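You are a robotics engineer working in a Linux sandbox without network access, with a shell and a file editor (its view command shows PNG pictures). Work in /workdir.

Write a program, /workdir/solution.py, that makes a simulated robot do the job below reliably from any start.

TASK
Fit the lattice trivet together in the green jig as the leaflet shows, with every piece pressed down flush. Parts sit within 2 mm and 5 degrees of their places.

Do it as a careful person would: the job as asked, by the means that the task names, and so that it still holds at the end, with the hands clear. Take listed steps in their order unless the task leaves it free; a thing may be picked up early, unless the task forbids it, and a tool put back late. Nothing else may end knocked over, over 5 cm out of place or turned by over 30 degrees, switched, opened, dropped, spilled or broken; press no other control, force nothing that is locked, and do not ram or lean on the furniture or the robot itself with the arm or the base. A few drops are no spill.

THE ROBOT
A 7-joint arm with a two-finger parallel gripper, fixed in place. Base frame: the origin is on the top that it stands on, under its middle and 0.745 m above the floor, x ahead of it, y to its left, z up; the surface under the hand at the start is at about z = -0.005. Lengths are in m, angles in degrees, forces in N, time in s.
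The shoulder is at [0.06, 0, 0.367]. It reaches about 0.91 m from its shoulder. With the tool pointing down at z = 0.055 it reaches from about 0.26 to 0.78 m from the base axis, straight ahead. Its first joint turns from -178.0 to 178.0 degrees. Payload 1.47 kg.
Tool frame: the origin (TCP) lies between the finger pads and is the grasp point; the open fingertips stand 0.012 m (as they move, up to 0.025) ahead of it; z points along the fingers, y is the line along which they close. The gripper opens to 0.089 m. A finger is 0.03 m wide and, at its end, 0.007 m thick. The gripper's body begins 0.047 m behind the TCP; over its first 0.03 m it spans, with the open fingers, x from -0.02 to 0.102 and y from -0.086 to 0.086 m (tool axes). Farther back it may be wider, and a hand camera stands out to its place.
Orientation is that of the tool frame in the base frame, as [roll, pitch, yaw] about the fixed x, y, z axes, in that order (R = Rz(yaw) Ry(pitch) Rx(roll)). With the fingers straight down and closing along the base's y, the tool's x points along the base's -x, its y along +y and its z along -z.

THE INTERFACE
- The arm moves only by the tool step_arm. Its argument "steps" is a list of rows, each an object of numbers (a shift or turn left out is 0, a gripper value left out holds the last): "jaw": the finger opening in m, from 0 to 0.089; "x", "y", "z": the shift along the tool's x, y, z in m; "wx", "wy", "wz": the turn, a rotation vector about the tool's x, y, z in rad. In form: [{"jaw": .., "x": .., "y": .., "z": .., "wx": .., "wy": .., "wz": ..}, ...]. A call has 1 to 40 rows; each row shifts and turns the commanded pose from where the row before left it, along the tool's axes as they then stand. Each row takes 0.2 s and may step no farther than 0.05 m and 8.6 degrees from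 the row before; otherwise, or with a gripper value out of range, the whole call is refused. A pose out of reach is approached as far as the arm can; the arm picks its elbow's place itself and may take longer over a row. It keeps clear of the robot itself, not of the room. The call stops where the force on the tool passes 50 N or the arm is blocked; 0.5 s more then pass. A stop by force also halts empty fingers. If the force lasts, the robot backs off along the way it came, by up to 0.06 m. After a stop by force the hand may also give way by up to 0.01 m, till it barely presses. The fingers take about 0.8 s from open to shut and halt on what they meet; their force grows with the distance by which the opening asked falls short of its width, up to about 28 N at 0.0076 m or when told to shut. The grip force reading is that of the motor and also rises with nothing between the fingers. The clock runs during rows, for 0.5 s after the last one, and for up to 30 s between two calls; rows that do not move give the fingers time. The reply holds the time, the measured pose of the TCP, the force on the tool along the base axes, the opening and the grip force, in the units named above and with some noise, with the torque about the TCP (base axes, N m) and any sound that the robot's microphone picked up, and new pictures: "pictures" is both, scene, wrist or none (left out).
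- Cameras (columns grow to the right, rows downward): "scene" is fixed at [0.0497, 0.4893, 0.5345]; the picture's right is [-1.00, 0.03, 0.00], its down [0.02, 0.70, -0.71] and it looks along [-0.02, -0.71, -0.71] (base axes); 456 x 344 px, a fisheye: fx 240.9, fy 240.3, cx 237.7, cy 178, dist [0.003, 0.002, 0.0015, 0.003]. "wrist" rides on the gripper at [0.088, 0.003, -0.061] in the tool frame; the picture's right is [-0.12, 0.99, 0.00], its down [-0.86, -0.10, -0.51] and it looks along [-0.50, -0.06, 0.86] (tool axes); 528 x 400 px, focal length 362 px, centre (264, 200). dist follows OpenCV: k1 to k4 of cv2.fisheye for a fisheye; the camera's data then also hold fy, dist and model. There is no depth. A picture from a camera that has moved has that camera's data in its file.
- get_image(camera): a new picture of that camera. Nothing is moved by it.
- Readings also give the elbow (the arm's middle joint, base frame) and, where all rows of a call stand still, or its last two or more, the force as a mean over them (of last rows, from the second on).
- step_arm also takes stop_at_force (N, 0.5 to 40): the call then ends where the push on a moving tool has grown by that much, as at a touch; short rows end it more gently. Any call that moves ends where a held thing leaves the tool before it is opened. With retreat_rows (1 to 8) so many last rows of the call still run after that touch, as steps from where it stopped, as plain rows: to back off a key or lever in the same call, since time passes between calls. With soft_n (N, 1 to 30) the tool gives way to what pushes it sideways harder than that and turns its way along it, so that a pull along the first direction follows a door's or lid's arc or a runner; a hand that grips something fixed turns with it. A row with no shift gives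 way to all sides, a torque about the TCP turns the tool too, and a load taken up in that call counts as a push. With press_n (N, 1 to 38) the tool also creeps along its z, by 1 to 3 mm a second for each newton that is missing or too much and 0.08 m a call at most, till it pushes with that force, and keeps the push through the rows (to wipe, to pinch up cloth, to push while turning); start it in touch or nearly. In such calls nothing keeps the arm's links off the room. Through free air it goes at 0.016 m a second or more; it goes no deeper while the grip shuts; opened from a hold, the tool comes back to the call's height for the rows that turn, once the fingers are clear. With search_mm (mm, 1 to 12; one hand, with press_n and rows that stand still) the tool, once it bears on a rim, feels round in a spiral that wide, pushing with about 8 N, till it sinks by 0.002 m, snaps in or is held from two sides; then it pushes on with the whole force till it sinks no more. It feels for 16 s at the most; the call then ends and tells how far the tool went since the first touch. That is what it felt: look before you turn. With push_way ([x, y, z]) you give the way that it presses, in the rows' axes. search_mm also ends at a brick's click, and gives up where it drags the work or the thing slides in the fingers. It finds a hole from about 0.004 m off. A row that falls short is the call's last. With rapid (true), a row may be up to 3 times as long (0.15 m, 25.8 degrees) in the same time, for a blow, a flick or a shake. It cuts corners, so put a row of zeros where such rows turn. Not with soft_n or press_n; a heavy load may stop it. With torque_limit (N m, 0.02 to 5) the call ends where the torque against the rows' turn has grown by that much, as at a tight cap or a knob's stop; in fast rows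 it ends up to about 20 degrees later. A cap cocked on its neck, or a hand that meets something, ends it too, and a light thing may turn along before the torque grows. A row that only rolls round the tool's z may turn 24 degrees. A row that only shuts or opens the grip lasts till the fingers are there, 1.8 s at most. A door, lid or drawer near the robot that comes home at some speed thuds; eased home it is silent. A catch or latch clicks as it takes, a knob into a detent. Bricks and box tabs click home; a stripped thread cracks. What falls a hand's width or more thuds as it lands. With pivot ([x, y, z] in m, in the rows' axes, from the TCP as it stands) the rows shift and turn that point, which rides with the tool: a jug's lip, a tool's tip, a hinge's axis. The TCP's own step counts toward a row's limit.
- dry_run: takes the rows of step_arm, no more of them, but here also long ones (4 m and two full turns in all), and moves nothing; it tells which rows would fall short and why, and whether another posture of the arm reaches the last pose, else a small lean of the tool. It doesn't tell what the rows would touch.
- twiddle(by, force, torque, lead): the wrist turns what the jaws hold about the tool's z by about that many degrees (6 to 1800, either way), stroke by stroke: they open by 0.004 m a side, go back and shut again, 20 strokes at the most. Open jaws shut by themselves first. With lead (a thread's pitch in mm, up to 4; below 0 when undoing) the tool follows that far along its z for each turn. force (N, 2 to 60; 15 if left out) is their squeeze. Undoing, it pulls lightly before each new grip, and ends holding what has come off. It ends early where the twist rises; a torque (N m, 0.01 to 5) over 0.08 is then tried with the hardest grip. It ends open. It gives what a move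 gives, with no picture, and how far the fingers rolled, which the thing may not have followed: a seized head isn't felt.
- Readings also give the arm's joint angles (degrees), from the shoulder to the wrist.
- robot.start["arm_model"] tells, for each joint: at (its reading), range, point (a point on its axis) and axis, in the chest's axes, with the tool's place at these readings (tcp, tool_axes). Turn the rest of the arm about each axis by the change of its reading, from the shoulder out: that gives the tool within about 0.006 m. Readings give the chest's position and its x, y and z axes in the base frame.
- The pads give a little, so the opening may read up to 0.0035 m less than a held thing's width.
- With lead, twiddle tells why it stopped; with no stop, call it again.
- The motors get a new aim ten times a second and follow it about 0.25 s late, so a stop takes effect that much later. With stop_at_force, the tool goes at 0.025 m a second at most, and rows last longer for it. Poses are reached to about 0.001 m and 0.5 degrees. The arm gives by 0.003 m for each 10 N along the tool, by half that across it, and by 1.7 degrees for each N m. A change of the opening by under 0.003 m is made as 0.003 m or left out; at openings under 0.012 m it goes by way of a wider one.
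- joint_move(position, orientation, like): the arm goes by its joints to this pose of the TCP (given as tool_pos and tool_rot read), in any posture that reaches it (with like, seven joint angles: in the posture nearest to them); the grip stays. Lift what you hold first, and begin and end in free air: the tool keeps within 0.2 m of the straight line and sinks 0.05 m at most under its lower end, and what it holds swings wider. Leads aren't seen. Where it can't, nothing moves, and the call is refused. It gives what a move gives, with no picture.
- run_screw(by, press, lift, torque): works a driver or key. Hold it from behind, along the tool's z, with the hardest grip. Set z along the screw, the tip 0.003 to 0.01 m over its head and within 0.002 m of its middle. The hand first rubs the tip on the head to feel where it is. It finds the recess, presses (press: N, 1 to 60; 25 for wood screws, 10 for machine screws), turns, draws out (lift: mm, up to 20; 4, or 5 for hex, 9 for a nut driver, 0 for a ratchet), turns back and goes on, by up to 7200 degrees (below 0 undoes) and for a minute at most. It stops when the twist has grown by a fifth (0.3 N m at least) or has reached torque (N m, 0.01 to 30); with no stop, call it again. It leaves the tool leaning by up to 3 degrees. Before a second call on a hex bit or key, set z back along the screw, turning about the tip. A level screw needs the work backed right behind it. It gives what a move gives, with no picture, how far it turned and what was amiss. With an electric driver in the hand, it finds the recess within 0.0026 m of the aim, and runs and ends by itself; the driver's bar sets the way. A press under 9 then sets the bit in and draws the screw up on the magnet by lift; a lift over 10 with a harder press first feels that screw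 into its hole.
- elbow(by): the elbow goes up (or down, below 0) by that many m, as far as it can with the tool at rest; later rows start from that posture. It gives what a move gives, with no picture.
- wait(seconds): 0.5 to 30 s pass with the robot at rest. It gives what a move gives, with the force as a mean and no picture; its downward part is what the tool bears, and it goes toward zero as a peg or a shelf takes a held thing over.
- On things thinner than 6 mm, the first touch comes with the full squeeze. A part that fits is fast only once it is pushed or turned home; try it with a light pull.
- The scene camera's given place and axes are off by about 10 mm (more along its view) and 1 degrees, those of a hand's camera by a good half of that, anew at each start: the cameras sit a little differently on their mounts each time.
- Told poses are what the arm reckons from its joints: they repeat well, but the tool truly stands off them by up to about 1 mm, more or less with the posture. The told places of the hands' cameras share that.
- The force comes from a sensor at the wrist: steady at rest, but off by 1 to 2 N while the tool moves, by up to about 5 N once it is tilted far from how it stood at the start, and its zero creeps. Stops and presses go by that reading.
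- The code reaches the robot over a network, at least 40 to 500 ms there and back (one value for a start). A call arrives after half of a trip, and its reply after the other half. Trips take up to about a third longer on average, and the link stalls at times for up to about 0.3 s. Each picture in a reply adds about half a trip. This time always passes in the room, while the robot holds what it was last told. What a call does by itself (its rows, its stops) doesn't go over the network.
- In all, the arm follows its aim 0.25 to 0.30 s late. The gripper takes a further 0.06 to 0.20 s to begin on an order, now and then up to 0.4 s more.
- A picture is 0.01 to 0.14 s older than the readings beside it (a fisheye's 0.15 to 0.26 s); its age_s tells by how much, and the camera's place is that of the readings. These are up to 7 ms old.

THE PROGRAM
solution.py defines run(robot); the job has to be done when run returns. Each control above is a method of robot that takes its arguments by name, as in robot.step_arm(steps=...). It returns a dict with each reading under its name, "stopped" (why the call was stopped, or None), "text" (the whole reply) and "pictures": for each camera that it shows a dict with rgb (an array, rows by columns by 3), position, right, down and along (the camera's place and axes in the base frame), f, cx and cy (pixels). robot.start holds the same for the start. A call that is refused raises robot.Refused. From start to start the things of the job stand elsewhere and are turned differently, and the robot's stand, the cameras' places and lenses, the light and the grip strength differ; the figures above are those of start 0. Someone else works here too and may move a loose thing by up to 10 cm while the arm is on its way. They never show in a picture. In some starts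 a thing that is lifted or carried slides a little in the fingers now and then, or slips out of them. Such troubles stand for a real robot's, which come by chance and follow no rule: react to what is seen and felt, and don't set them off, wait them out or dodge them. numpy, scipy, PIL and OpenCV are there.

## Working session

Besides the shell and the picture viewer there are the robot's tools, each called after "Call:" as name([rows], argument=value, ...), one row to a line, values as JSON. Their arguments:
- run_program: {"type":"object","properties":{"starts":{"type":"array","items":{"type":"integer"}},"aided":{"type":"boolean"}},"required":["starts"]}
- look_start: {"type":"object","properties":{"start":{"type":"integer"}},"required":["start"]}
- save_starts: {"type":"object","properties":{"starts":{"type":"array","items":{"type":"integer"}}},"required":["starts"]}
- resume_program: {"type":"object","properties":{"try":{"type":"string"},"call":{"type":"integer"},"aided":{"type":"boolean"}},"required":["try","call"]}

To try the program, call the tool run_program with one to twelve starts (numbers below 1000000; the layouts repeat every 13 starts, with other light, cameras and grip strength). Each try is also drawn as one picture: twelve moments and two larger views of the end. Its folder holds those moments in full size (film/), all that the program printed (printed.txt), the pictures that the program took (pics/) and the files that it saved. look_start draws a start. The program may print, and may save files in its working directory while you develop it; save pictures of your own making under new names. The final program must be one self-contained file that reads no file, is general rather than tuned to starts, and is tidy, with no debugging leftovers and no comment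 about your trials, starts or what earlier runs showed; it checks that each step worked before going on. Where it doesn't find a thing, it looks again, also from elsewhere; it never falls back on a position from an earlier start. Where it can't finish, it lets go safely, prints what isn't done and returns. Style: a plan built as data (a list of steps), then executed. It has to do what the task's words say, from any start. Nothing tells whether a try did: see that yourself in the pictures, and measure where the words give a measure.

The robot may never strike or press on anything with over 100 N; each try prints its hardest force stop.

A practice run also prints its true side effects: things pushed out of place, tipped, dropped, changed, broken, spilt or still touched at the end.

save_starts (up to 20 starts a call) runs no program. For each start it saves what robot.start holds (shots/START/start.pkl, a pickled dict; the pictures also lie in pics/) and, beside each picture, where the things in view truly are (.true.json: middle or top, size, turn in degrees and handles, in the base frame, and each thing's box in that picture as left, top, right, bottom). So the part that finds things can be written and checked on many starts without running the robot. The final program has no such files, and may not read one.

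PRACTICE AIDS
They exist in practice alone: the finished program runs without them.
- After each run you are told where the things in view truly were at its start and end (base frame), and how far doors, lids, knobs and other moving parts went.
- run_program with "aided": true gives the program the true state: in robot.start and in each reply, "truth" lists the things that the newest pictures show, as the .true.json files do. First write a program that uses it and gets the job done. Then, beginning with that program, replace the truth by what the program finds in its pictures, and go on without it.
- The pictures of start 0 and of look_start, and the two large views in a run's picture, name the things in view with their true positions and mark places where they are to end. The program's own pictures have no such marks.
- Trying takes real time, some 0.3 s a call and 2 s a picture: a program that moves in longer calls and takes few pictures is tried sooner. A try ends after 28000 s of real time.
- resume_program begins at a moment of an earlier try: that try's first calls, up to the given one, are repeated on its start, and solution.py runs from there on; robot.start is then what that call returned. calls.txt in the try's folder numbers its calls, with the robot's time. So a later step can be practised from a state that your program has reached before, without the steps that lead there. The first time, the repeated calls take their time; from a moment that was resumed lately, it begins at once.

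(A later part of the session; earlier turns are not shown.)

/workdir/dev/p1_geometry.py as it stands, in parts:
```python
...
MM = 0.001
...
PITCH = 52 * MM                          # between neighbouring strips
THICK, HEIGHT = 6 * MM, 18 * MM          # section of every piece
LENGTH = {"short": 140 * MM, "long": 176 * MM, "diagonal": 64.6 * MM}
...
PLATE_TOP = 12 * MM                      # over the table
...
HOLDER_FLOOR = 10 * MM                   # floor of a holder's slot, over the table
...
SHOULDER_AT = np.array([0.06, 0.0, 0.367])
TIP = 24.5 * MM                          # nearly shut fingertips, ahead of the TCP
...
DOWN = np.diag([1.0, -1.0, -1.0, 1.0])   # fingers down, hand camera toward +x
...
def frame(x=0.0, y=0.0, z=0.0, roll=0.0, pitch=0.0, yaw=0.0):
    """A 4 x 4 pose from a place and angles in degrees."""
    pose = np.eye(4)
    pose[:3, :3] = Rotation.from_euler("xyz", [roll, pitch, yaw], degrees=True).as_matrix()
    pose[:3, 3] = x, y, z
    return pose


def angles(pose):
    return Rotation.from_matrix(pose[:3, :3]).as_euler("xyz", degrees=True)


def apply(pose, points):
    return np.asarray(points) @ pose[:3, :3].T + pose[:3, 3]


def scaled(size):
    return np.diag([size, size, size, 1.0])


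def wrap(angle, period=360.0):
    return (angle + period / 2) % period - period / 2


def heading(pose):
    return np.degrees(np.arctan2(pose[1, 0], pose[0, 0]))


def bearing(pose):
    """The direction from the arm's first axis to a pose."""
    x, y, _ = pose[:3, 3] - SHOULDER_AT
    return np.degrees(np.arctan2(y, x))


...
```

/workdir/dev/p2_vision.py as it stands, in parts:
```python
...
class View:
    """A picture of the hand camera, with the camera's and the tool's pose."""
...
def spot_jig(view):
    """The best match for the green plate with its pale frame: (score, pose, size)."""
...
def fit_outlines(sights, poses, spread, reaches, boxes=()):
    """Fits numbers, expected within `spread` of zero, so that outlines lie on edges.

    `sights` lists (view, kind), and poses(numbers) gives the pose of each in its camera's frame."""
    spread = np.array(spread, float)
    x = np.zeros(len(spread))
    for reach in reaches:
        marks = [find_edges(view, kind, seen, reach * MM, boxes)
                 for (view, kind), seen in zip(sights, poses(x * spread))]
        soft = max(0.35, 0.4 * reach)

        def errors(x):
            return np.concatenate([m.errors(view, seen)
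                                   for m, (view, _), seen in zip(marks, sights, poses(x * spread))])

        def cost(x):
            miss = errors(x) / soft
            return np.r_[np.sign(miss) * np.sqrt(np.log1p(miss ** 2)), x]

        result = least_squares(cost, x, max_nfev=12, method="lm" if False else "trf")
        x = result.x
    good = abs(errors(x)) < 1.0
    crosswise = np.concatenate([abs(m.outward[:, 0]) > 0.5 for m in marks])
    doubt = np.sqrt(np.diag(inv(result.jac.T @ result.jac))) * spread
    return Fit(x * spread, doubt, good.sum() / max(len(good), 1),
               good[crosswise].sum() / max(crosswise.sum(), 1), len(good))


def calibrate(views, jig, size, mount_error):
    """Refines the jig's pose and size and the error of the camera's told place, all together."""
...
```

```bash
cd /workdir; sed -i 's/, method="lm" if False else "trf"//' dev/p2_vision.py; cat > dev/p3_arm.py <<'EOF'
# ---------------------------------------------------------------- the arm

class Arm:
    """Moves the tool between poses of the base frame and keeps the newest readings."""

    def __init__(self, robot):
        self.robot = robot
        self.mount_error = np.eye(4)
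        self.read(robot.start)

    def read(self, reply):
        self.pose = frame(*reply["tool_pos"], *reply["tool_rot"])
        self.aim = self.pose
        self.force = np.array(reply["ft_force"], float)
        self.torque = np.array(reply["torque"], float)
        self.width = reply["width"]
        self.joints = reply["joint angles"]
        self.stopped = reply["stopped"]
        self.picture = reply.get("pictures", {}).get("wrist")

    def view(self):
        if self.picture is None:
            self.picture = self.robot.get_image(camera="wrist")["pictures"]["wrist"]
        return View(self.picture, self.pose, self.width, self.mount_error)

    def rows(self, goals, stride):
        """Rows for step_arm that lead through the goals on straight lines."""
        rows, pose = [], self.aim
        for goal in goals:
            way = goal[:3, 3] - pose[:3, 3]
            turn = Rotation.from_matrix(pose[:3, :3].T @ goal[:3, :3]).as_rotvec()
            count = int(max(norm(way) / stride, np.degrees(norm(turn)) / 8)) + 1
            for done in range(count):
                axes = pose[:3, :3] @ Rotation.from_rotvec(turn * done / count).as_matrix()
                numbers = np.r_[axes.T @ way, turn] / count
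                rows.append(dict(zip(("x", "y", "z", "wx", "wy", "wz"), numbers.tolist())))
            pose = goal
        return rows

    def move(self, *goals, stride=40 * MM, pushing=False, **options):
        """Goes through the goals; True unless the arm was stopped.

        While `pushing`, the tool lags its aim, so the next move starts from the aim."""
        rows = self.rows(goals, stride)
        for first in range(0, len(rows), 40):
            self.read(self.robot.step_arm(steps=rows[first:first + 40], **options))
            if self.stopped:
                return False
        if pushing:
            self.aim = goals[-1]
        return True

    def jaws(self, opening):
        aim = self.aim
        self.read(self.robot.step_arm(steps=[{"jaw": float(opening)}]))
        self.aim = aim


EOF
cat > dev/x1.py <<'EOF'
import sys,pickle
NM={'short':'short trivet strip','long':'long trivet strip','diagonal':'pale diagonal'}
def wrist_reach(tool):
    d=apply(inv(tool),SHOULDER_AT)-[0,0,-0.247]
    return np.hypot(np.hypot(d[0],d[1])-0.076,d[2])
class Spy:
    def __init__(s,r): s.r=r;s.start=r.start;s.Refused=r.Refused;s.last=r.start;s.log=[]
    def __getattr__(s,n):
        def f(**k):
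            s.last=getattr(s.r,n)(**k)
            for l in s.last['text'].split('\n'):
                if any(w in l for w in ('sound','heard','click','thud')): print('   !!',l)
            return s.last
        return f
def run(robot):
    sys.stdout=open('out.txt','w',buffering=1);np.set_printoptions(suppress=True,precision=2,linewidth=200)
    robot=Spy(robot);arm=Arm(robot);T=robot.start['truth'];LOG=[]
    v=arm.view();mount=inv(v.tool)@v.told
    def see(tag):
        v=arm.view();LOG.append((tag,dict(picture=arm.picture,tool=arm.pose,width=arm.width,mount_error=arm.mount_error),robot.last.get('truth')));cv2.imwrite(f'v{len(LOG):02d}_{tag}.png',arm.picture['rgb'][...,::-1]);return v
    def look(c,yaw,lean,d):
        t=frame(yaw=yaw,pitch=-lean)@DOWN;cam=t@mount@arm.mount_error
        t[:3,3]=c[:3,3]-cam[:3,3]-d*cam[:3,2];arm.move(t);return see('look')
    arm.read(robot.step_arm(steps=[dict(wz=float(-np.radians(arm.joints[6])/10))]*10))
    arm.read(robot.elbow(by=0.2))
    jig=frame(0.488,-0.345);b=bearing(jig)
    V=[look(jig,b,20,0.45)];sc,jig,size=spot_jig(V[0])
    for a in ((b,15,.27),(b-70,0,.26),(b+60,0,.24),(b+140,0,.2)):
        jig,size,arm.mount_error,sup=calibrate(V,jig,size,arm.mount_error)
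        V.append(look(jig,*a))
    jig,size,arm.mount_error,sup=calibrate(V,jig,size,arm.mount_error)
    if apply(inv(jig),SHOULDER_AT)[1]<0: jig=jig@frame(yaw=180)
    print(jig[:3,3]*1e3,heading(jig),size,sup,arm.mount_error[:3,3]*1e3)
    top=jig[2,3]+(HOLDER_FLOOR+HEIGHT-PLATE_TOP)*size;P=PITCH*size;H=HEIGHT*size
    plan=[('short',frame(x=k*P,z=H,yaw=90)) for k in (-1,0,1)]+[('long',frame(y=k*P,z=H)) for k in (0,1,-1)]+[('diagonal',frame(a*P/2,b*P/2,H,yaw=-45*a*b)) for a,b in ((1,1),(1,-1),(-1,1),(-1,-1))]
    src={k:[frame(*t['centre'][:2],top,yaw=t['yaw']) for t in T if t['name']==NM[k]] for k in NM}
    def err(goal):
        e=inv(goal)@arm.pose;return np.r_[e[:3,3]*1e3,angles(e)]
    def truth(kind,seat):
        t=min([t for t in robot.last['truth'] if t['name']==NM[kind]],key=lambda t:norm(t['centre']-seat[:3,3]))
        return apply(inv(seat),t['centre'])*1e3+[0,0,H*500],t['yaw'],t['tilt'],t['foot_top_z']
    for n,(kind,seat) in enumerate(plan):
        seat=jig@seat;p=src[kind].pop(0);print('=====',kind)
        if abs(wrap(heading(p)-bearing(p)))>90: p=p@frame(yaw=180)
        depth=(9 if kind!='diagonal' else 7.5)*MM*size
        G=frame(z=-depth)@DOWN@frame(z=-TIP)
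        if kind=='long':
            for lean in range(0,40,5):
                G=frame(x=-LENGTH[kind]*size/2+12*MM,z=-9*MM)@frame(pitch=-lean)@DOWN@frame(z=-TIP)
                if wrist_reach(p@G)<0.635: break
            print('lean',lean,wrist_reach(p@G))
        arm.move(frame(z=.05)@p@G);arm.jaws(0.025);v=see('pre_'+kind)
        f=fit_outlines([(v,kind)],lambda x:[inv(v.camera)@p@frame(*x[:3],yaw=x[3])@scaled(size)],[.003,.002,.001,2],(3,2,1))
        print('pre',f.values*[1e3,1e3,1e3,1],f.doubt*[1e3,1e3,1e3,1],f.support,f.ends,f.count)
        p=p@frame(*f.values[:2],yaw=f.values[3])
        arm.move(frame(z=.02)@p@G,p@G,stride=.015);print('at grasp',err(p@G),arm.force,arm.stopped,arm.joints)
        arm.jaws(0);print('closed',arm.width,arm.force);see('closed_'+kind)
        hold=inv(arm.pose)@p;hold=frame(hold[0,3],0,hold[2,3],180,angles(hold)[1],0)
        def inhand(v):
            f=fit_outlines([(v,kind)],lambda x:[inv(v.camera)@v.tool@hold@frame(*x[:3],0,*x[3:])@scaled(size)],[.003,.001,.002,2,.3],(3,2,1))
            print('inhand',f.values*[1e3,1e3,1e3,1,1],f.doubt*[1e3,1e3,1e3,1,1],round(f.support,2),round(f.ends,2),f.count);return f
        inhand(arm.view())
        arm.move(frame(z=.012)@arm.pose,stride=.005);print('lift',arm.force)
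        arm.move(frame(z=.04)@arm.pose,frame(z=.06)@seat@inv(hold))
        hv=12*MM if kind=='short' else H+4*MM
        arm.move(frame(z=hv)@seat@inv(hold),stride=.02);print('hover',err(frame(z=hv)@seat@inv(hold)),arm.joints)
        v=see('hover_'+kind);fh=inhand(v)
        boxes=[(jig@s@frame(z=-H/2),(LENGTH[k]*size/2+MM,4*MM,H/2)) for k,s in plan[:n]]+[(v.tool@hold@frame(z=-H/2),(LENGTH[kind]*size/2+MM,4*MM,H/2))]
        f=fit_outlines([(v,'jig')],lambda x:[inv(v.camera)@seat@frame(*x[:3],yaw=x[3])@inv(seat)@jig@scaled(size)],[.002]*3+[1],(1.9,1),boxes)
        print('jig',f.values*[1e3,1e3,1e3,1],f.doubt*[1e3,1e3,1e3,1],f.support,f.count)
        seat=seat@frame(*f.values[:3],yaw=f.values[3])
        hold=hold@frame(y=fh.values[1],yaw=fh.values[4])
        goal=seat@inv(hold);f0=arm.force
        z=hv-4*MM if kind!='long' else 14*MM
        while z>-12*MM:
            arm.move(frame(z=z)@goal,pushing=True);e=inv(seat)@arm.pose@hold
            print('  aim %.1f'%(z*1e3),e[:3,3]*1e3,angles(e),seat[:3,:3].T@(arm.force-f0),seat[:3,:3].T@arm.torque)
            if arm.force[2]-f0[2]>(5 if kind=='long' else 12): break
            z-=2*MM
        see('down_'+kind);print(truth(kind,seat))
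        arm.move(arm.pose);arm.jaws(0.0125);print('open',arm.width,arm.force)
        arm.move(frame(z=.03)@arm.pose);see('up_'+kind);print(truth(kind,seat))
        if kind!='short' or n==0:
            arm.jaws(0);g=seat@frame(x=0.026 if kind=='short' else 0,z=TIP)@DOWN;arm.move(frame(z=.025)@g)
            arm.move(frame(z=-.004)@g,stride=.002,stop_at_force=3);print('touch',err(g))
            z=arm.pose[2,3]-g[2,3];f0=arm.force
            for i in range(14):
                z-=2.5*MM;arm.move(frame(z=z)@g,pushing=True);print('  press %.1f'%(z*1e3),err(g),seat[:3,:3].T@(arm.force-f0))
                if arm.force[2]>25: break
            arm.move(frame(z=.04)@g);see('pressed');print(truth(kind,seat))
        arm.move(frame(z=.02)@arm.pose)
    look(jig,b,15,.25)
    pickle.dump(dict(log=LOG,jig=jig,size=size),open('log.pkl','wb'))
EOF
cat dev/p1_geometry.py dev/p2_vision.py dev/p3_arm.py dev/x1.py > solution.py
```

```text
(no output)
```

Call:
run_program(starts=[0], aided=true)

```text
start 0: the program ran to its end; ended at 417 s after 361 calls; force stops 0; side effects: none; picture: runs/009_start0/film.png
truly, at the start (base frame, m): short trivet strip middle [0.699, -0.149, 0.014], turned -158.0 degrees; long trivet strip middle [0.712, -0.344, 0.014], turned 11.0 degrees; short trivet strip middle [0.716, -0.191, 0.014], turned -158.0 degrees; long trivet strip middle [0.72, -0.389, 0.014], turned 11.0 degrees; short trivet strip middle [0.71, -0.243, 0.014], turned -157.0 degrees; long trivet strip middle [0.729, -0.434, 0.014], turned 11.0 degrees; pale diagonal middle [0.311, -0.247, 0.014], turned -9.0 degrees; pale diagonal middle [0.303, -0.292, 0.014], turned -9.0 degrees; pale diagonal middle [0.296, -0.337, 0.014], turned -11.0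 degrees; pale diagonal middle [0.289, -0.382, 0.014], turned 172.0 degrees; short strip holder middle [0.716, -0.191, 0.003], turned -158.0 degrees
truly, at the end (base frame, m): short trivet strip middle [0.435, -0.351, 0.017], turned -86.0 degrees; long trivet strip middle [0.488, -0.348, 0.017], turned 4.0 degrees; short trivet strip middle [0.488, -0.348, 0.017], turned -86.0 degrees; long trivet strip middle [0.484, -0.295, 0.017], turned 4.0 degrees; short trivet strip middle [0.541, -0.344, 0.017], turned -86.0 degrees; long trivet strip middle [0.491, -0.401, 0.017], turned 4.0 degrees; pale diagonal middle [0.513, -0.319, 0.017], turned -41.0 degrees; pale diagonal middle [0.513, -0.377, 0.021], turned 50.0 degrees; pale diagonal middle [0.46, -0.323, 0.017], turned 49.0 degrees; pale diagonal middle [0.463, -0.376, 0.017], turned 138.0 degrees; leaflet middle [0.437, -0.556, 0.118], turned -176.0 degrees; diagonal holder middle [0.3, -0.314, 0.003], turned 171.0 degrees; long strip holder middle [0.72, -0.389, 0.003], turned -169.0 degrees; short strip holder middle [0.715, -0.189, 0.003], turned -157.0 degrees
```

```bash
cd /workdir; D=$(ls -d runs/*_start0 | tail -1); awk '/=====/{n++} n<=1||n==4||n==7' $D/out.txt | cut -c1-170
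```

```text
[ 488.03 -347.49    7.37] 3.8794812975447663 1.013428574154727 0.991929567131328 [ -0.51   2.92 -15.97]
===== short
pre [-1.56  1.24 -2.01  0.12] [0.09 0.03 0.17 0.04] 0.9107142857142857 0.78125 112
at grasp [ 1.14 -1.19 -0.04  0.    0.4  -0.18] [0.1 0.  0. ] None [-27.1, 61.7, 20.2, 74.4, -23.9, 47.7, -23.0]
closed 0.006 [ 0.1 -0.3 -0.2]
inhand [ 0.8   0.28 -0.69  0.13  0.21] [0.22 0.07 0.28 0.21 0.08] 0.87 0.7 52
lift [ 0.  -0.1 -0.4]
hover [-1.49 -1.49 -0.28  0.2   0.1   0.08] [-76.1, 43.2, 32.5, 114.5, -40.4, 34.5, -109.7]
inhand [1.66 0.17 1.05 1.96 0.29] [0.14 0.06 0.23 0.18 0.08] 0.9 0.74 51
jig [ 0.09  0.65 -0.36 -0.01] [0.04 0.04 0.07 0.03] 0.9305555555555556 72
  aim 8.0 [ 0.98 -1.1   8.34] [-0.1   0.    0.32] [-0.31 -0.08 -0.1 ] [ 0.  -0.1  0. ]
  aim 6.0 [ 0.51 -0.71  6.83] [-0.3   0.    0.22] [0.01 0.1  0.  ] [-0.01 -0.05  0.01]
  aim 4.0 [-0.49 -1.04  5.63] [-0.3  -0.1   0.22] [-1.21 -0.12  1.8 ] [-0.01 -0.14 -0.01]
  aim 2.0 [-0.59 -1.01  5.53] [-0.2  -0.1   0.12] [-0.48  1.84  6.6 ] [ 0.06 -0.04 -0.06]
  aim 0.0 [-0.84 -0.69  2.93] [-0.2  -0.2   0.12] [-1.67  1.92  5.9 ] [ 0.02 -0.31  0.01]
  aim -2.0 [-0.9  -0.76  2.84] [-0.1   0.    0.12] [0.09 2.8  9.7 ] [ 0.05 -0.28  0.  ]
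  aim -4.0 [-1.02 -0.76  2.74] [-0.1   0.1   0.12] [ 0.07  4.   13.5 ] [ 0.1  -0.31  0.03]
(array([-0.08, -1.2 ,  2.87]), -86.0, 2, [0.007, 0.03])
open 0.012 [ 0.1 -0.3 -0.2]
(array([-0.01, -0.2 ,  0.87]), -86.0, 0, [0.007, 0.026])
touch [-0.59  0.82 -0.25  0.1   0.1   0.07]
  press -2.2 [-0.21  1.05  0.05 -0.   -0.1   0.07] [-1.11 -0.13  2.3 ]
  press -4.7 [-0.11  1.16  0.15 -0.   -0.2   0.07] [2.62 1.73 9.6 ]
  press -7.2 [-0.11  1.16  0.25  0.1  -0.3   0.07] [ 4.09  4.13 14.6 ]
  press -9.7 [-0.03  1.36  0.25  0.2  -0.3   0.07] [ 5.93  6.11 21.1 ]
  press -12.2 [-0.15  1.75  0.15  0.2  -0.1  -0.03] [ 6.95  7.95 26.9 ]
(array([-0.01, -0.2 ,  0.87]), -86.0, 0, [0.007, 0.026])
===== long
lean 0 0.6081804280153327
pre [-1.41  0.62 -1.39 -0.24] [0.56 0.04 0.71 0.04] 0.9857142857142858 1.0 70
at grasp [ 0.33 -0.   -0.22 -0.2   0.1  -0.24] [ 0.2 -0.2  0. ] None [-42.3, 66.3, 17.2, 64.3, -20.2, 51.9, -33.5]
closed 0.006 [ 0.  -0.5 -0.2]
inhand [ 2.09  0.4   0.77 -0.34  0.19] [1.53 0.03 0.6  1.01 0.06] 0.94 1.0 49
lift [ 0.1 -0.4 -0.2]
hover [ 0.27  0.63 -1.13 -0.    0.2   0.08] [-62.3, 34.1, 16.1, 120.9, -19.3, 27.2, -35.4]
inhand [-0.35  1.32 -1.85 -0.55  0.14] [1.58 0.03 0.61 1.04 0.06] 1.0 1.0 51
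jig [-0.    0.83 -0.11  0.09] [2.   0.04 0.04 0.04] 1.0 74
  aim 14.0 [-0.46  1.02 12.65] [ 0.1   0.4  -0.02] [-0.01 -0.1  -0.1 ] [ 0.09  0.01 -0.01]
  aim 12.0 [-0.57  0.53 11.08] [ 0.1   0.3  -0.02] [ 0.2  -0.01 -0.1 ] [0.06 0.05 0.  ]
  aim 10.0 [-1.46  0.59  9.58] [ 0.1   0.3  -0.02] [-0.11 -0.09 -0.1 ] [ 0.09 -0.01  0.  ]
  aim 8.0 [-1.19  0.27  7.48] [ 0.1   0.3  -0.02] [-0.1   0.01 -0.1 ] [ 0.06  0.01 -0.01]
  aim 6.0 [-1.25  0.78  5.08] [ 0.1   0.3  -0.02] [ 0.   0.  -0.1] [0.07 0.02 0.  ]
  aim 4.0 [-1.17  0.57  3.08] [ 0.1   0.3  -0.02] [-0.09  0.11 -0.2 ] [ 0.05 -0.   -0.01]
  aim 2.0 [-1.36  0.59  0.98] [ 0.1   0.3  -0.02] [-0.1   0.01  0.  ] [ 0.07 -0.    0.  ]
  aim 0.0 [-1.09  0.67 -0.25] [ 0.1   0.4  -0.02] [-0.84  0.96  2.4 ] [0.07 0.02 0.01]
  aim -2.0 [-1.09  0.67 -0.25] [ 0.1   0.4  -0.02] [-1.6   1.51  5.2 ] [0.09 0.06 0.02]
(array([-0.07, -1.34,  1.62]), 4.0, 1, [0.007, 0.028])
open 0.012 [ 0.1 -0.4  0.1]
(array([-0.99, -0.27,  0.62]), 4.0, 0, [0.007, 0.026])
touch [ 1.68 -0.75  0.1   0.2   0.2   0.17]
  press -2.6 [ 1.26 -0.48  0.2  -0.3   0.2  -0.43] [0.11 1.6  5.1 ]
  press -5.1 [ 1.26 -0.48  0.2  -0.3   0.2  -0.43] [-0.67  1.95  8.3 ]
  press -7.6 [ 1.26 -0.48  0.2  -0.3   0.2  -0.43] [-2.36  3.57 12.6 ]
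  press -10.1 [ 1.63  0.05  0.3  -0.3   0.1  -0.43] [-5.4   5.99 19.2 ]
  press -12.6 [ 1.73  0.06  0.3  -0.3   0.1  -0.43] [-7.01  7.3  23.3 ]
  press -15.1 [ 2.03  0.08  0.4  -0.3   0.1  -0.43] [-9.37  9.37 29.1 ]
(array([-0.07, -1.34,  0.62]), 4.0, 0, [0.007, 0.026])
===== diagonal
pre [-0.14  0.68 -0.35  0.33] [0.23 0.03 0.38 0.1 ] 0.8947368421052632 1.0 76
at grasp [ 0.55  0.72 -0.42  0.2  -0.6  -0.07] [ 0.4 -0.4 -0.1] None [-54.4, 22.6, 6.2, 150.1, -17.7, 8.5, -22.5]
closed 0.006 [ 0.3 -0.3 -0.3]
inhand [ 1.53  0.    0.89 -1.14  0.14] [0.91 0.12 1.01 0.69 0.23] 0.75 0.83 24
lift [ 0.1 -0.5 -0.3]
hover [ 0.48 -0.15  0.16 -0.    0.1  -0.22] [-43.4, 40.6, 8.5, 106.6, -9.7, 34.1, 12.2]
inhand [-1.77  0.15 -0.2  -2.68  0.07] [0.88 0.08 0.95 0.55 0.16] 0.77 0.75 22
jig [-0.14  0.37 -0.1  -0.  ] [0.5  0.33 1.91 0.05] 1.0 35
  aim 18.2 [-1.45 -0.28 18.47] [-0.  -0.  -0.3] [-0.06  0.22  0.1 ] [0.05 0.05 0.  ]
  aim 16.2 [-0.57 -0.42 18.17] [ 0.   0.1 -0.2] [-0.87 -0.22  2.8 ] [0.05 0.16 0.02]
  aim 14.2 [-0.2  -0.3  17.97] [ 0.   0.3 -0.2] [-2.07 -0.21  6.1 ] [0.06 0.33 0.02]
  aim 12.2 [ 0.03 -0.11 17.37] [ 0.   0.3 -0.2] [-2.02 -0.57  9.2 ] [0.09 0.42 0.03]
  aim 10.2 [ 0.67 -0.08 16.07] [ 0.   0.3 -0.2] [-1.74 -0.59  9.7 ] [0.05 0.43 0.03]
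  aim 8.2 [ 1.45 -0.06 14.57] [ 0.   0.3 -0.2] [-1.82 -0.66  9.4 ] [0.08 0.41 0.04]
  aim 6.2 [ 1.58  0.04 12.97] [ 0.1  0.1 -0.2] [-0.61 -0.67  9.8 ] [0.09 0.38 0.03]
  aim 4.2 [ 0.49 -0.34  6.17] [-0.  -0.1 -0.2] [ 1.71 -0.9   2.4 ] [0.03 0.04 0.06]
  aim 2.2 [ 0.84 -0.22  4.67] [-0.  -0.3 -0.1] [ 1.74 -0.47  3.4 ] [0.04 0.03 0.09]
  aim 0.2 [ 1.11 -0.38  2.87] [-0.  -0.3 -0.1] [ 1.52 -0.53  4.2 ] [0.03 0.04 0.11]
  aim -1.8 [ 0.98 -0.23  1.87] [-0.  -0.3 -0.1] [ 0.18 -0.51  6.  ] [ 0.03 -0.04  0.11]
  aim -3.8 [ 0.98 -0.16  1.77] [-0.  -0.5 -0.1] [-2.68 -0.88 10.2 ] [ 0.03 -0.09  0.1 ]
  aim -5.8 [ 0.79 -0.21  1.17] [-0.  -0.6 -0.1] [-4.54 -1.04 12.8 ] [ 0.03 -0.12  0.07]
(array([0.21, 0.25, 3.61]), -41.0, 7, [0.007, 0.033])
open 0.012 [ 0.3 -0.4 -0.3]
(array([0.21, 0.25, 0.61]), -42.0, 0, [0.007, 0.026])
touch [ 1.22 -1.53  0.31 -0.   -0.1  -0.12]
  press -2.8 [ 0.99 -0.13  0.31  0.3   0.4  -0.22] [0.6  0.53 3.6 ]
  press -5.3 [ 1.   -0.27  0.31  0.3   0.4  -0.12] [0.87 0.22 4.3 ]
  press -7.8 [ 1.06 -0.19  0.31  0.4   0.4  -0.22] [-4.57  0.52 13.7 ]
  press -10.3 [ 1.48 -0.02  0.41  0.4   0.4  -0.22] [-5.22  0.35 17.9 ]
  press -12.8 [ 2.27 -0.18  0.31  0.3   0.5  -0.22] [-7.76 -0.54 22.7 ]
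  press -15.3 [ 3.82 -0.08  0.31  0.4   0.6  -0.22] [-5.61 -0.12 19.3 ]
  press -17.8 [ 5.56 -0.67  0.41  0.3   0.7  -0.22] [-5.74 -1.03 27.8 ]
(array([0.21, 0.25, 0.61]), -42.0, 0, [0.007, 0.026])
```

```bash
cd /workdir && ls -la . dev runs data && cat dev/p1_geometry.py dev/p2_vision.py
```

```text
.:
total 56
drwxr-xr-x  8 agent agent  4096 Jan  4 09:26 .
drwxr-xr-x 22 root  root   4096 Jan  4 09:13 ..
drwxr-xr-x  2 agent agent  4096 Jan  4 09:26 data
drwxr-xr-x  2 agent agent  4096 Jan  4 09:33 dev
drwxr-xr-x  2 agent agent  4096 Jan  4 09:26 pics
drwxr-xr-x 24 agent agent  4096 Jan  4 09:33 runs
drwxr-xr-x 35 agent agent  4096 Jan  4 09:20 shots
-rw-r--r--  1 agent agent 23696 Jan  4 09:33 solution.py
drwxr-xr-x  3 agent agent  4096 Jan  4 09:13 start0

data:
total 111132
drwxr-xr-x 2 agent agent    4096 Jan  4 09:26 .
drwxr-xr-x 8 agent agent    4096 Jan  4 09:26 ..
-rw-r--r-- 1 agent agent 8752913 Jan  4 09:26 survey0.pkl
-rw-r--r-- 1 agent agent 8752519 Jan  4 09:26 survey1.pkl
-rw-r--r-- 1 agent agent 8752841 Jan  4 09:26 survey10.pkl
-rw-r--r-- 1 agent agent 8752801 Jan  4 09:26 survey11.pkl
-rw-r--r-- 1 agent agent 8749479 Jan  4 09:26 survey12.pkl
-rw-r--r-- 1 agent agent 8751939 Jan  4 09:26 survey2.pkl
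-rw-r--r-- 1 agent agent 8752242 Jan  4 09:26 survey3.pkl
-rw-r--r-- 1 agent agent 8753086 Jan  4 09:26 survey4.pkl
-rw-r--r-- 1 agent agent 8750830 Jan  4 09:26 survey5.pkl
-rw-r--r-- 1 agent agent 8752811 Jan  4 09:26 survey6.pkl
-rw-r--r-- 1 agent agent 8753852 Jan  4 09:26 survey7.pkl
-rw-r--r-- 1 agent agent 8752394 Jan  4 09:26 survey8.pkl
-rw-r--r-- 1 agent agent 8746225 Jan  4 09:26 survey9.pkl

dev:
total 80
drwxr-xr-x 2 agent agent  4096 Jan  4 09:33 .
drwxr-xr-x 8 agent agent  4096 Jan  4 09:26 ..
-rw-r--r-- 1 agent agent  1876 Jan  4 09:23 base.py
-rw-r--r-- 1 agent agent  1627 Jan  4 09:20 coarse.py
-rw-r--r-- 1 agent agent   692 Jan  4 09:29 f1.py
-rw-r--r-- 1 agent agent  4413 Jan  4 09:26 geo.py
-rw-r--r-- 1 agent agent   842 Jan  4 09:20 lay.py
-rw-r--r-- 1 agent agent   596 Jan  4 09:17 mont.py
-rw-r--r-- 1 agent agent  2968 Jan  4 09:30 p1_geometry.py
-rw-r--r-- 1 agent agent 12264 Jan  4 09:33 p2_vision.py
-rw-r--r-- 1 agent agent  2322 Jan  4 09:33 p3_arm.py
-rw-r--r-- 1 agent agent   707 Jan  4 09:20 r1.py
-rw-r--r-- 1 agent agent   351 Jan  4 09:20 t1.py
-rw-r--r-- 1 agent agent  1756 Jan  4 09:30 t2.py
-rw-r--r-- 1 agent agent  1000 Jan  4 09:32 t3.py
-rw-r--r-- 1 agent agent  6142 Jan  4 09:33 x1.py

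runs:
total 96
drwxr-xr-x 24 agent agent 4096 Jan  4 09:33 .
drwxr-xr-x  8 agent agent 4096 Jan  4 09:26 ..
drwxr-xr-x  3 agent agent 4096 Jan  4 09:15 002_start0
drwxr-xr-x  4 agent agent 4096 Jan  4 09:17 003_start0
drwxr-xr-x  4 agent agent 4096 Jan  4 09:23 005_start0
drwxr-xr-x  4 agent agent 4096 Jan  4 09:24 006_start1
drwxr-xr-x  4 agent agent 4096 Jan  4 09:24 006_start10
drwxr-xr-x  4 agent agent 4096 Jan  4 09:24 006_start11
drwxr-xr-x  4 agent agent 4096 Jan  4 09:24 006_start12
drwxr-xr-x  4 agent agent 4096 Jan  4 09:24 006_start2
drwxr-xr-x  4 agent agent 4096 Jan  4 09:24 006_start3
drwxr-xr-x  4 agent agent 4096 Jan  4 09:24 006_start4
drwxr-xr-x  4 agent agent 4096 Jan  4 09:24 006_start5
drwxr-xr-x  4 agent agent 4096 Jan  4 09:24 006_start6
drwxr-xr-x  4 agent agent 4096 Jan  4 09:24 006_start7
drwxr-xr-x  4 agent agent 4096 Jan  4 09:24 006_start8
drwxr-xr-x  4 agent agent 4096 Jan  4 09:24 006_start9
drwxr-xr-x  4 agent agent 4096 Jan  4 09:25 007_start10
drwxr-xr-x  4 agent agent 4096 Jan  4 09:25 007_start11
drwxr-xr-x  4 agent agent 4096 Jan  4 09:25 007_start12
drwxr-xr-x  4 agent agent 4096 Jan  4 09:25 007_start2
drwxr-xr-x  4 agent agent 4096 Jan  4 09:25 007_start9
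drwxr-xr-x  4 agent agent 4096 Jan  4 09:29 008_start0
drwxr-xr-x  4 agent agent 4096 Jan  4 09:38 009_start0
from dataclasses import dataclass, field
from itertools import product

import cv2
import numpy as np
from numpy.linalg import inv, norm
from scipy.ndimage import gaussian_filter1d
from scipy.optimize import least_squares
from scipy.spatial.transform import Rotation

MM = 0.001

# The kit at size 1; its true size is measured on the jig.
PITCH = 52 * MM                          # between neighbouring strips
THICK, HEIGHT = 6 * MM, 18 * MM          # section of every piece
LENGTH = {"short": 140 * MM, "long": 176 * MM, "diagonal": 64.6 * MM}
SLOT = 3.4 * MM                          # half the width of a slot in the jig
NOTCH = 4.2 * MM                         # half the mouth of a notch
INNER = (88.4 * MM, 70.4 * MM)           # half sizes of the jig's pale frame ...
OUTER = (98.4 * MM, 80.4 * MM)
PLATE = (114 * MM, 96 * MM)              # ... and of its green plate
PLATE_TOP = 12 * MM                      # over the table
SHOULDER = 4.5 * MM                      # foot of the blocks' chamfer, over the plate
HOLDER_FLOOR = 10 * MM                   # floor of a holder's slot, over the table

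# The robot.
SHOULDER_AT = np.array([0.06, 0.0, 0.367])
TIP = 24.5 * MM                          # nearly shut fingertips, ahead of the TCP
FINGER = 15 * MM                         # half the width of a finger
DOWN = np.diag([1.0, -1.0, -1.0, 1.0])   # fingers down, hand camera toward +x


# ---------------------------------------------------------------- geometry

def frame(x=0.0, y=0.0, z=0.0, roll=0.0, pitch=0.0, yaw=0.0):
    """A 4 x 4 pose from a place and angles in degrees."""
    pose = np.eye(4)
    pose[:3, :3] = Rotation.from_euler("xyz", [roll, pitch, yaw], degrees=True).as_matrix()
    pose[:3, 3] = x, y, z
    return pose


def angles(pose):
    return Rotation.from_matrix(pose[:3, :3]).as_euler("xyz", degrees=True)


def apply(pose, points):
    return np.asarray(points) @ pose[:3, :3].T + pose[:3, 3]


def scaled(size):
    return np.diag([size, size, size, 1.0])


def wrap(angle, period=360.0):
    return (angle + period / 2) % period - period / 2


def heading(pose):
    return np.degrees(np.arctan2(pose[1, 0], pose[0, 0]))


def bearing(pose):
    """The direction from the arm's first axis to a pose."""
    x, y, _ = pose[:3, 3] - SHOULDER_AT
    return np.degrees(np.arctan2(y, x))


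def radius(pose):
    return norm((pose[:3, 3] - SHOULDER_AT)[:2])


def apart(a, b):
    return norm(a[:2, 3] - b[:2, 3])


def hidden(eye, points, boxes):
    """Which points one of the boxes, each (pose, half sizes), hides from the eye."""
    result = np.zeros(len(points), bool)
    for pose, half in boxes:
        start = apply(inv(pose), eye)
        ray = apply(inv(pose), points) - start + 1e-12
        a, b = (-np.array(half) - start) / ray, (np.array(half) - start) / ray
        enter, leave = np.minimum(a, b).max(1), np.maximum(a, b).min(1)
        result |= (enter < leave) & (enter < 1) & (leave > 0)
    return result


# ---------------------------------------------------------------- pictures

class View:
    """A picture of the hand camera, with the camera's and the tool's pose."""

    def __init__(self, picture, tool, width, mount_error):
        self.rgb = picture["rgb"].astype(np.float32)
        self.focal = picture["f"]
        self.middle = np.array([picture["cx"], picture["cy"]]) - 0.5
        self.told = np.eye(4)
        self.told[:3] = np.transpose([picture[k] for k in ("right", "down", "along", "position")])
        self.camera = self.told @ mount_error
        self.tool = tool
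        self.fingers = [(tool @ frame(y=side * (width / 2 + 11 * MM), z=TIP - 38 * MM),
                         (FINGER + 2 * MM, 12.5 * MM, 40 * MM)) for side in (-1, 1)]

    def pixels(self, seen):
        """The pixels of points given in the camera's frame."""
        return self.middle + self.focal * seen[..., :2] / np.maximum(seen[..., 2:], 1e-4)

    def project(self, points):
        return self.pixels(apply(inv(self.camera), points))

    def shows(self, pixels, border=4):
        return ((pixels > border) & (pixels < 2 * self.middle - border)).all(-1)

    def colours(self, pixels):
        """The colours at a two-dimensional array of pixels."""
        return cv2.remap(self.rgb, pixels.astype(np.float32), None, cv2.INTER_LINEAR,
                         borderMode=cv2.BORDER_REPLICATE)


class Plan:
    """A view redrawn as a map of a level plane round `centre`, in log colours."""

    def __init__(self, view, centre, half, cell):
        steps = np.arange(-half, half, cell)
        x, y = np.meshgrid(steps, steps)
        self.cell = cell
        self.points = np.stack([x, y, 0 * x], -1) + centre[:3, 3]
        pixels = view.project(self.points)
        behind = hidden(view.camera[:3, 3], self.points.reshape(-1, 3), view.fingers)
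        self.valid = view.shows(pixels, 0) & ~behind.reshape(x.shape)
        self.log = np.log(cv2.GaussianBlur(view.colours(pixels), (0, 0), 0.7) + 8)

    def stencil(self, half, yaw):
        """The distances along and across a turned template, for each of its cells."""
        steps = np.arange(-int(half / self.cell), int(half / self.cell) + 1) * self.cell
        u, v = np.meshgrid(steps, steps)
        c, s = np.cos(np.radians(yaw)), np.sin(np.radians(yaw))
        return abs(u * c + v * s), abs(v * c - u * s)

    def ridges(self, image, width):
        """How far things narrower than `width` rise over their surroundings."""
        disc = cv2.getStructuringElement(cv2.MORPH_ELLIPSE, (int(width / self.cell) | 1,) * 2)
        return cv2.morphologyEx(image, cv2.MORPH_TOPHAT, disc)


def spot_jig(view):
    """The best match for the green plate with its pale frame: (score, pose, size)."""
    plan = Plan(view, frame(*view.camera[:2, 3], PLATE_TOP), 0.56, 4 * MM)
    green = plan.log[..., 1] - plan.log[..., 0]
    green[~plan.valid] = np.median(green[plan.valid])
    best = (-1.0, None, None)
    for size, yaw in product((0.88, 0.94, 1.0, 1.06, 1.12), range(0, 180, 5)):
        x, y = plan.stencil(0.17 * size, yaw)
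        field_, ring, plate, window = [(x < a * size) & (y < b * size) for a, b in (
            (PITCH + SLOT,) * 2, OUTER, PLATE, np.add(PLATE, 12 * MM))]
        window = window.astype(np.float32) / window.sum()
        pattern = field_ | plate & ~ring
        share = (pattern * window).sum()
        spread = cv2.filter2D(green ** 2, -1, window) - cv2.filter2D(green, -1, window) ** 2
        score = cv2.filter2D(green, -1, (pattern - share) * window)
        score /= np.sqrt((spread + 1e-3) * share * (1 - share))
        at = np.unravel_index(score.argmax(), score.shape)
        if score[at] > best[0]:
            best = (score[at], frame(*plan.points[at], yaw=yaw) @ frame(z=-SHOULDER), size)
    return best


def spot_pieces(view, kind, size, around, half):
    """Rough poses of bars like a `kind` of piece whose tops are level with `around`."""
    sunk = 0 if kind == "diagonal" else HEIGHT / 3
    plan = Plan(view, frame(z=-sunk) @ around, half, 1.5 * MM)
    red, green = plan.log[..., 0], plan.log[..., 1]
    if kind == "diagonal":
        bars = np.clip(plan.ridges(green, 16 * MM) / 0.4 - 0.5, 0, 1)
    else:
        bars = np.minimum(np.clip(plan.ridges(-green, 26 * MM) / 0.2 - 0.5, 0, 1),
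                          np.clip(plan.ridges(red - green, 26 * MM) / 0.07 - 0.5, 0, 1))
    bars = bars * plan.valid
    end = LENGTH[kind] * size / 2
    yaws, scores = np.arange(0, 180, 2), []
    for yaw in yaws:
        x, y = plan.stencil(end + 22 * MM, yaw)
        body, line = x < end, y < 2.5 * MM
        parts = ((body & line, 0.5), (body & line & (x > end - 14 * MM), 0.5),
                 (~body & line & (x < end + 14 * MM), -1.0), (body & (abs(y - 15 * MM) < 3 * MM), -1.0))
        scores.append(cv2.filter2D(bars, -1, sum(w * part / part.sum() for part, w in parts)))
    turn, score = np.argmax(scores, 0), np.max(scores, 0)
    found = []
    while len(found) < 10 and score.max() > 0.45:
        at = np.unravel_index(score.argmax(), score.shape)
        pose = frame(*plan.points[at], yaw=yaws[turn[at]]) @ frame(z=sunk)
        found.append((score[at], pose))
        local = abs(apply(inv(pose), plan.points))
        score[(local[..., 0] < end) & (local[..., 1] < 15 * MM)] = 0
    return found


# ---------------------------------------------------------------- fitting outlines to edges

def outline(edges, z, spacing):
    """Points and outward normals along edges (from, to), mirrored into all four quadrants.

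    The solid lies to the left of each edge."""
    points, normals = [], []
    for (a, b), flip in product(np.array(edges, float), product((1, -1), repeat=2)):
        count = max(2, round(norm(b - a) / spacing))
        way = (b - a) / norm(b - a)
        for share in np.arange(1, count + 1) / (count + 1):
            points.append([*(a + share * (b - a)) * flip, z])
            normals.append([way[1] * flip[0], -way[0] * flip[1], 0.0])
    return np.array(points), np.array(normals)


def jig_outline():
    """Where the jig's pale wood borders on its green plate."""
    edges, near, far = [], PITCH - SLOT, PITCH + SLOT
    for order in (1, -1):
        (a, b), (c, d) = INNER[::order], OUTER[::order]
        side = [((c, 0), (c, d)), ((far, near), (far, SLOT)), ((far, b), (far, far)),
                ((far, SLOT), (a, SLOT)), ((a, near), (far, near)), ((a, far), (a, near))]
        edges += [(p[::order], q[::order])[::order] for p, q in side]
    return outline(edges, SHOULDER, 3.5 * MM)


def piece_outline(kind):
    """The rim of a piece's top face; a piece's frame lies in the middle of that face."""
    end, side = LENGTH[kind] / 2, THICK / 2
    if kind == "diagonal":
        tip = [((end - a, a), (end - b, b)) for a, b in ((0, side / 2), (side / 2, side))]
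        return outline(tip + [((end - side, side), (0, side))], 0, 2 * MM)
    spans = [(0, end)] if kind == "long" else [(NOTCH, PITCH - NOTCH), (PITCH + NOTCH, end)]
    edges = []
    for a, b in spans:
        edges += [((b, -side / 3), (b, side)), ((b, side), (a, side))]
        edges += [((a, side), (a, -side / 3))] if a else []
    return outline(edges, 0, 3 * MM)


OUTLINE = {"jig": jig_outline(), **{kind: piece_outline(kind) for kind in LENGTH}}


@dataclass
class Marks:
    """The edge found in a picture near each visible point of an outline."""
    points: np.ndarray
    outward: np.ndarray
    pixels: np.ndarray
    across: np.ndarray
    found: np.ndarray

    def errors(self, view, seen):
        """The distance in pixels from each point, posed in the camera's frame, to its edge."""
        miss = ((view.pixels(apply(seen, self.points)) - self.pixels) * self.across).sum(1)
        return np.where(self.found, miss, 9.0)


def find_edges(view, kind, seen, reach, boxes):
    """Looks for an outline's edges up to `reach` from where the pose `seen` puts them."""
    points, outward = OUTLINE[kind]
    at = view.pixels(apply(seen, points))
    keep = view.shows(at) & ~hidden(view.camera[:3, 3], apply(view.camera @ seen, points),
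                                    view.fingers + list(boxes))
    if kind == "jig":
        # Only where the foot of the chamfer is itself the border to the green.
        ray = points - inv(seen)[:3, 3]
        slope = (ray * outward).sum(1) / -ray[:, 2]
        keep &= (slope < 0.9) & (slope > (-0.08 if reach < 2 * MM else -1.0))
    points, outward, at = points[keep], outward[keep], at[keep]
    if not keep.any():
        return Marks(points, outward, at, at, keep[keep])
    along = view.pixels(apply(seen, points + MM * np.cross(outward, [0, 0, 1]))) - at
    along /= norm(along, axis=1, keepdims=True)
    across = along[:, ::-1] * [1, -1]
    span = ((view.pixels(apply(seen, points + reach * outward)) - at) * across).sum(1, keepdims=True)
    across, span = across * np.sign(span), np.clip(abs(span), 1.5, 40)
    steps = np.arange(-span.max() - 4, span.max() + 4, 0.5)
    line = at[:, None] + steps[:, None] * across[:, None]
    profile = np.mean([view.colours(line + k * along[:, None]) for k in (-1, 0, 1)], 0)
    rise = gaussian_filter1d(profile, 1.4, axis=1, order=1)
    level = gaussian_filter1d(profile, 3, axis=1).mean(2) + 15
    strength = -rise[..., 0] if kind == "jig" else norm(rise, axis=2)
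    peaks = (strength >= np.roll(strength, 1, 1)) & (strength > np.roll(strength, -1, 1))
    peaks = strength * (peaks & (abs(steps) < span) & (strength > 0.035 * level))
    if kind == "jig":
        best = peaks.argmax(1)
    else:
        # The innermost clear edge is the top's; side faces and shadows lie beyond it.
        best = (peaks > 0.25 * peaks.max(1, keepdims=True)).argmax(1)
    a, b, c = [strength[np.arange(len(at)), best + k] for k in (-1, 0, 1)]
    shift = steps[best] + 0.25 * (a - c) / np.minimum(a - 2 * b + c, -1e-6)
    return Marks(points, outward, at + shift[:, None] * across, across, peaks.any(1))


@dataclass
class Fit:
    values: np.ndarray      # the fitted numbers
    doubt: np.ndarray       # their standard deviations
    support: float          # the share of the visible outline that lies on edges
    ends: float             # the same for the edges that run across the thing's length
    count: int              # how many points of the outline were visible


def fit_outlines(sights, poses, spread, reaches, boxes=()):
    """Fits numbers, expected within `spread` of zero, so that outlines lie on edges.

    `sights` lists (view, kind), and poses(numbers) gives the pose of each in its camera's frame."""
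    spread = np.array(spread, float)
    x = np.zeros(len(spread))
    for reach in reaches:
        marks = [find_edges(view, kind, seen, reach * MM, boxes)
                 for (view, kind), seen in zip(sights, poses(x * spread))]
        soft = max(0.35, 0.4 * reach)

        def errors(x):
            return np.concatenate([m.errors(view, seen)
                                   for m, (view, _), seen in zip(marks, sights, poses(x * spread))])

        def cost(x):
            miss = errors(x) / soft
            return np.r_[np.sign(miss) * np.sqrt(np.log1p(miss ** 2)), x]

        result = least_squares(cost, x, max_nfev=12)
        x = result.x
    good = abs(errors(x)) < 1.0
    crosswise = np.concatenate([abs(m.outward[:, 0]) > 0.5 for m in marks])
    doubt = np.sqrt(np.diag(inv(result.jac.T @ result.jac))) * spread
    return Fit(x * spread, doubt, good.sum() / max(len(good), 1),
               good[crosswise].sum() / max(crosswise.sum(), 1), len(good))


def calibrate(views, jig, size, mount_error):
    """Refines the jig's pose and size and the error of the camera's told place, all together."""
    def unpack(v):
        return jig @ frame(*v[:3], yaw=v[3]), size + v[4], mount_error @ frame(*v[5:11])

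    def poses(v):
        pose, grown, error = unpack(v)
        return [inv(view.told @ error @ frame(*slack)) @ pose @ scaled(grown)
                for view, slack in zip(views, v[11:].reshape(-1, 6))]

    spread = [10 * MM] * 3 + [3, 0.05] + [6 * MM] * 3 + [0.6] * 3
    spread += ([0.25 * MM] * 3 + [0.04] * 3) * len(views)
    fit = fit_outlines([(view, "jig") for view in views], poses, spread, (7, 4, 1.9, 1))
    return (*unpack(fit.values), fit.support)
```

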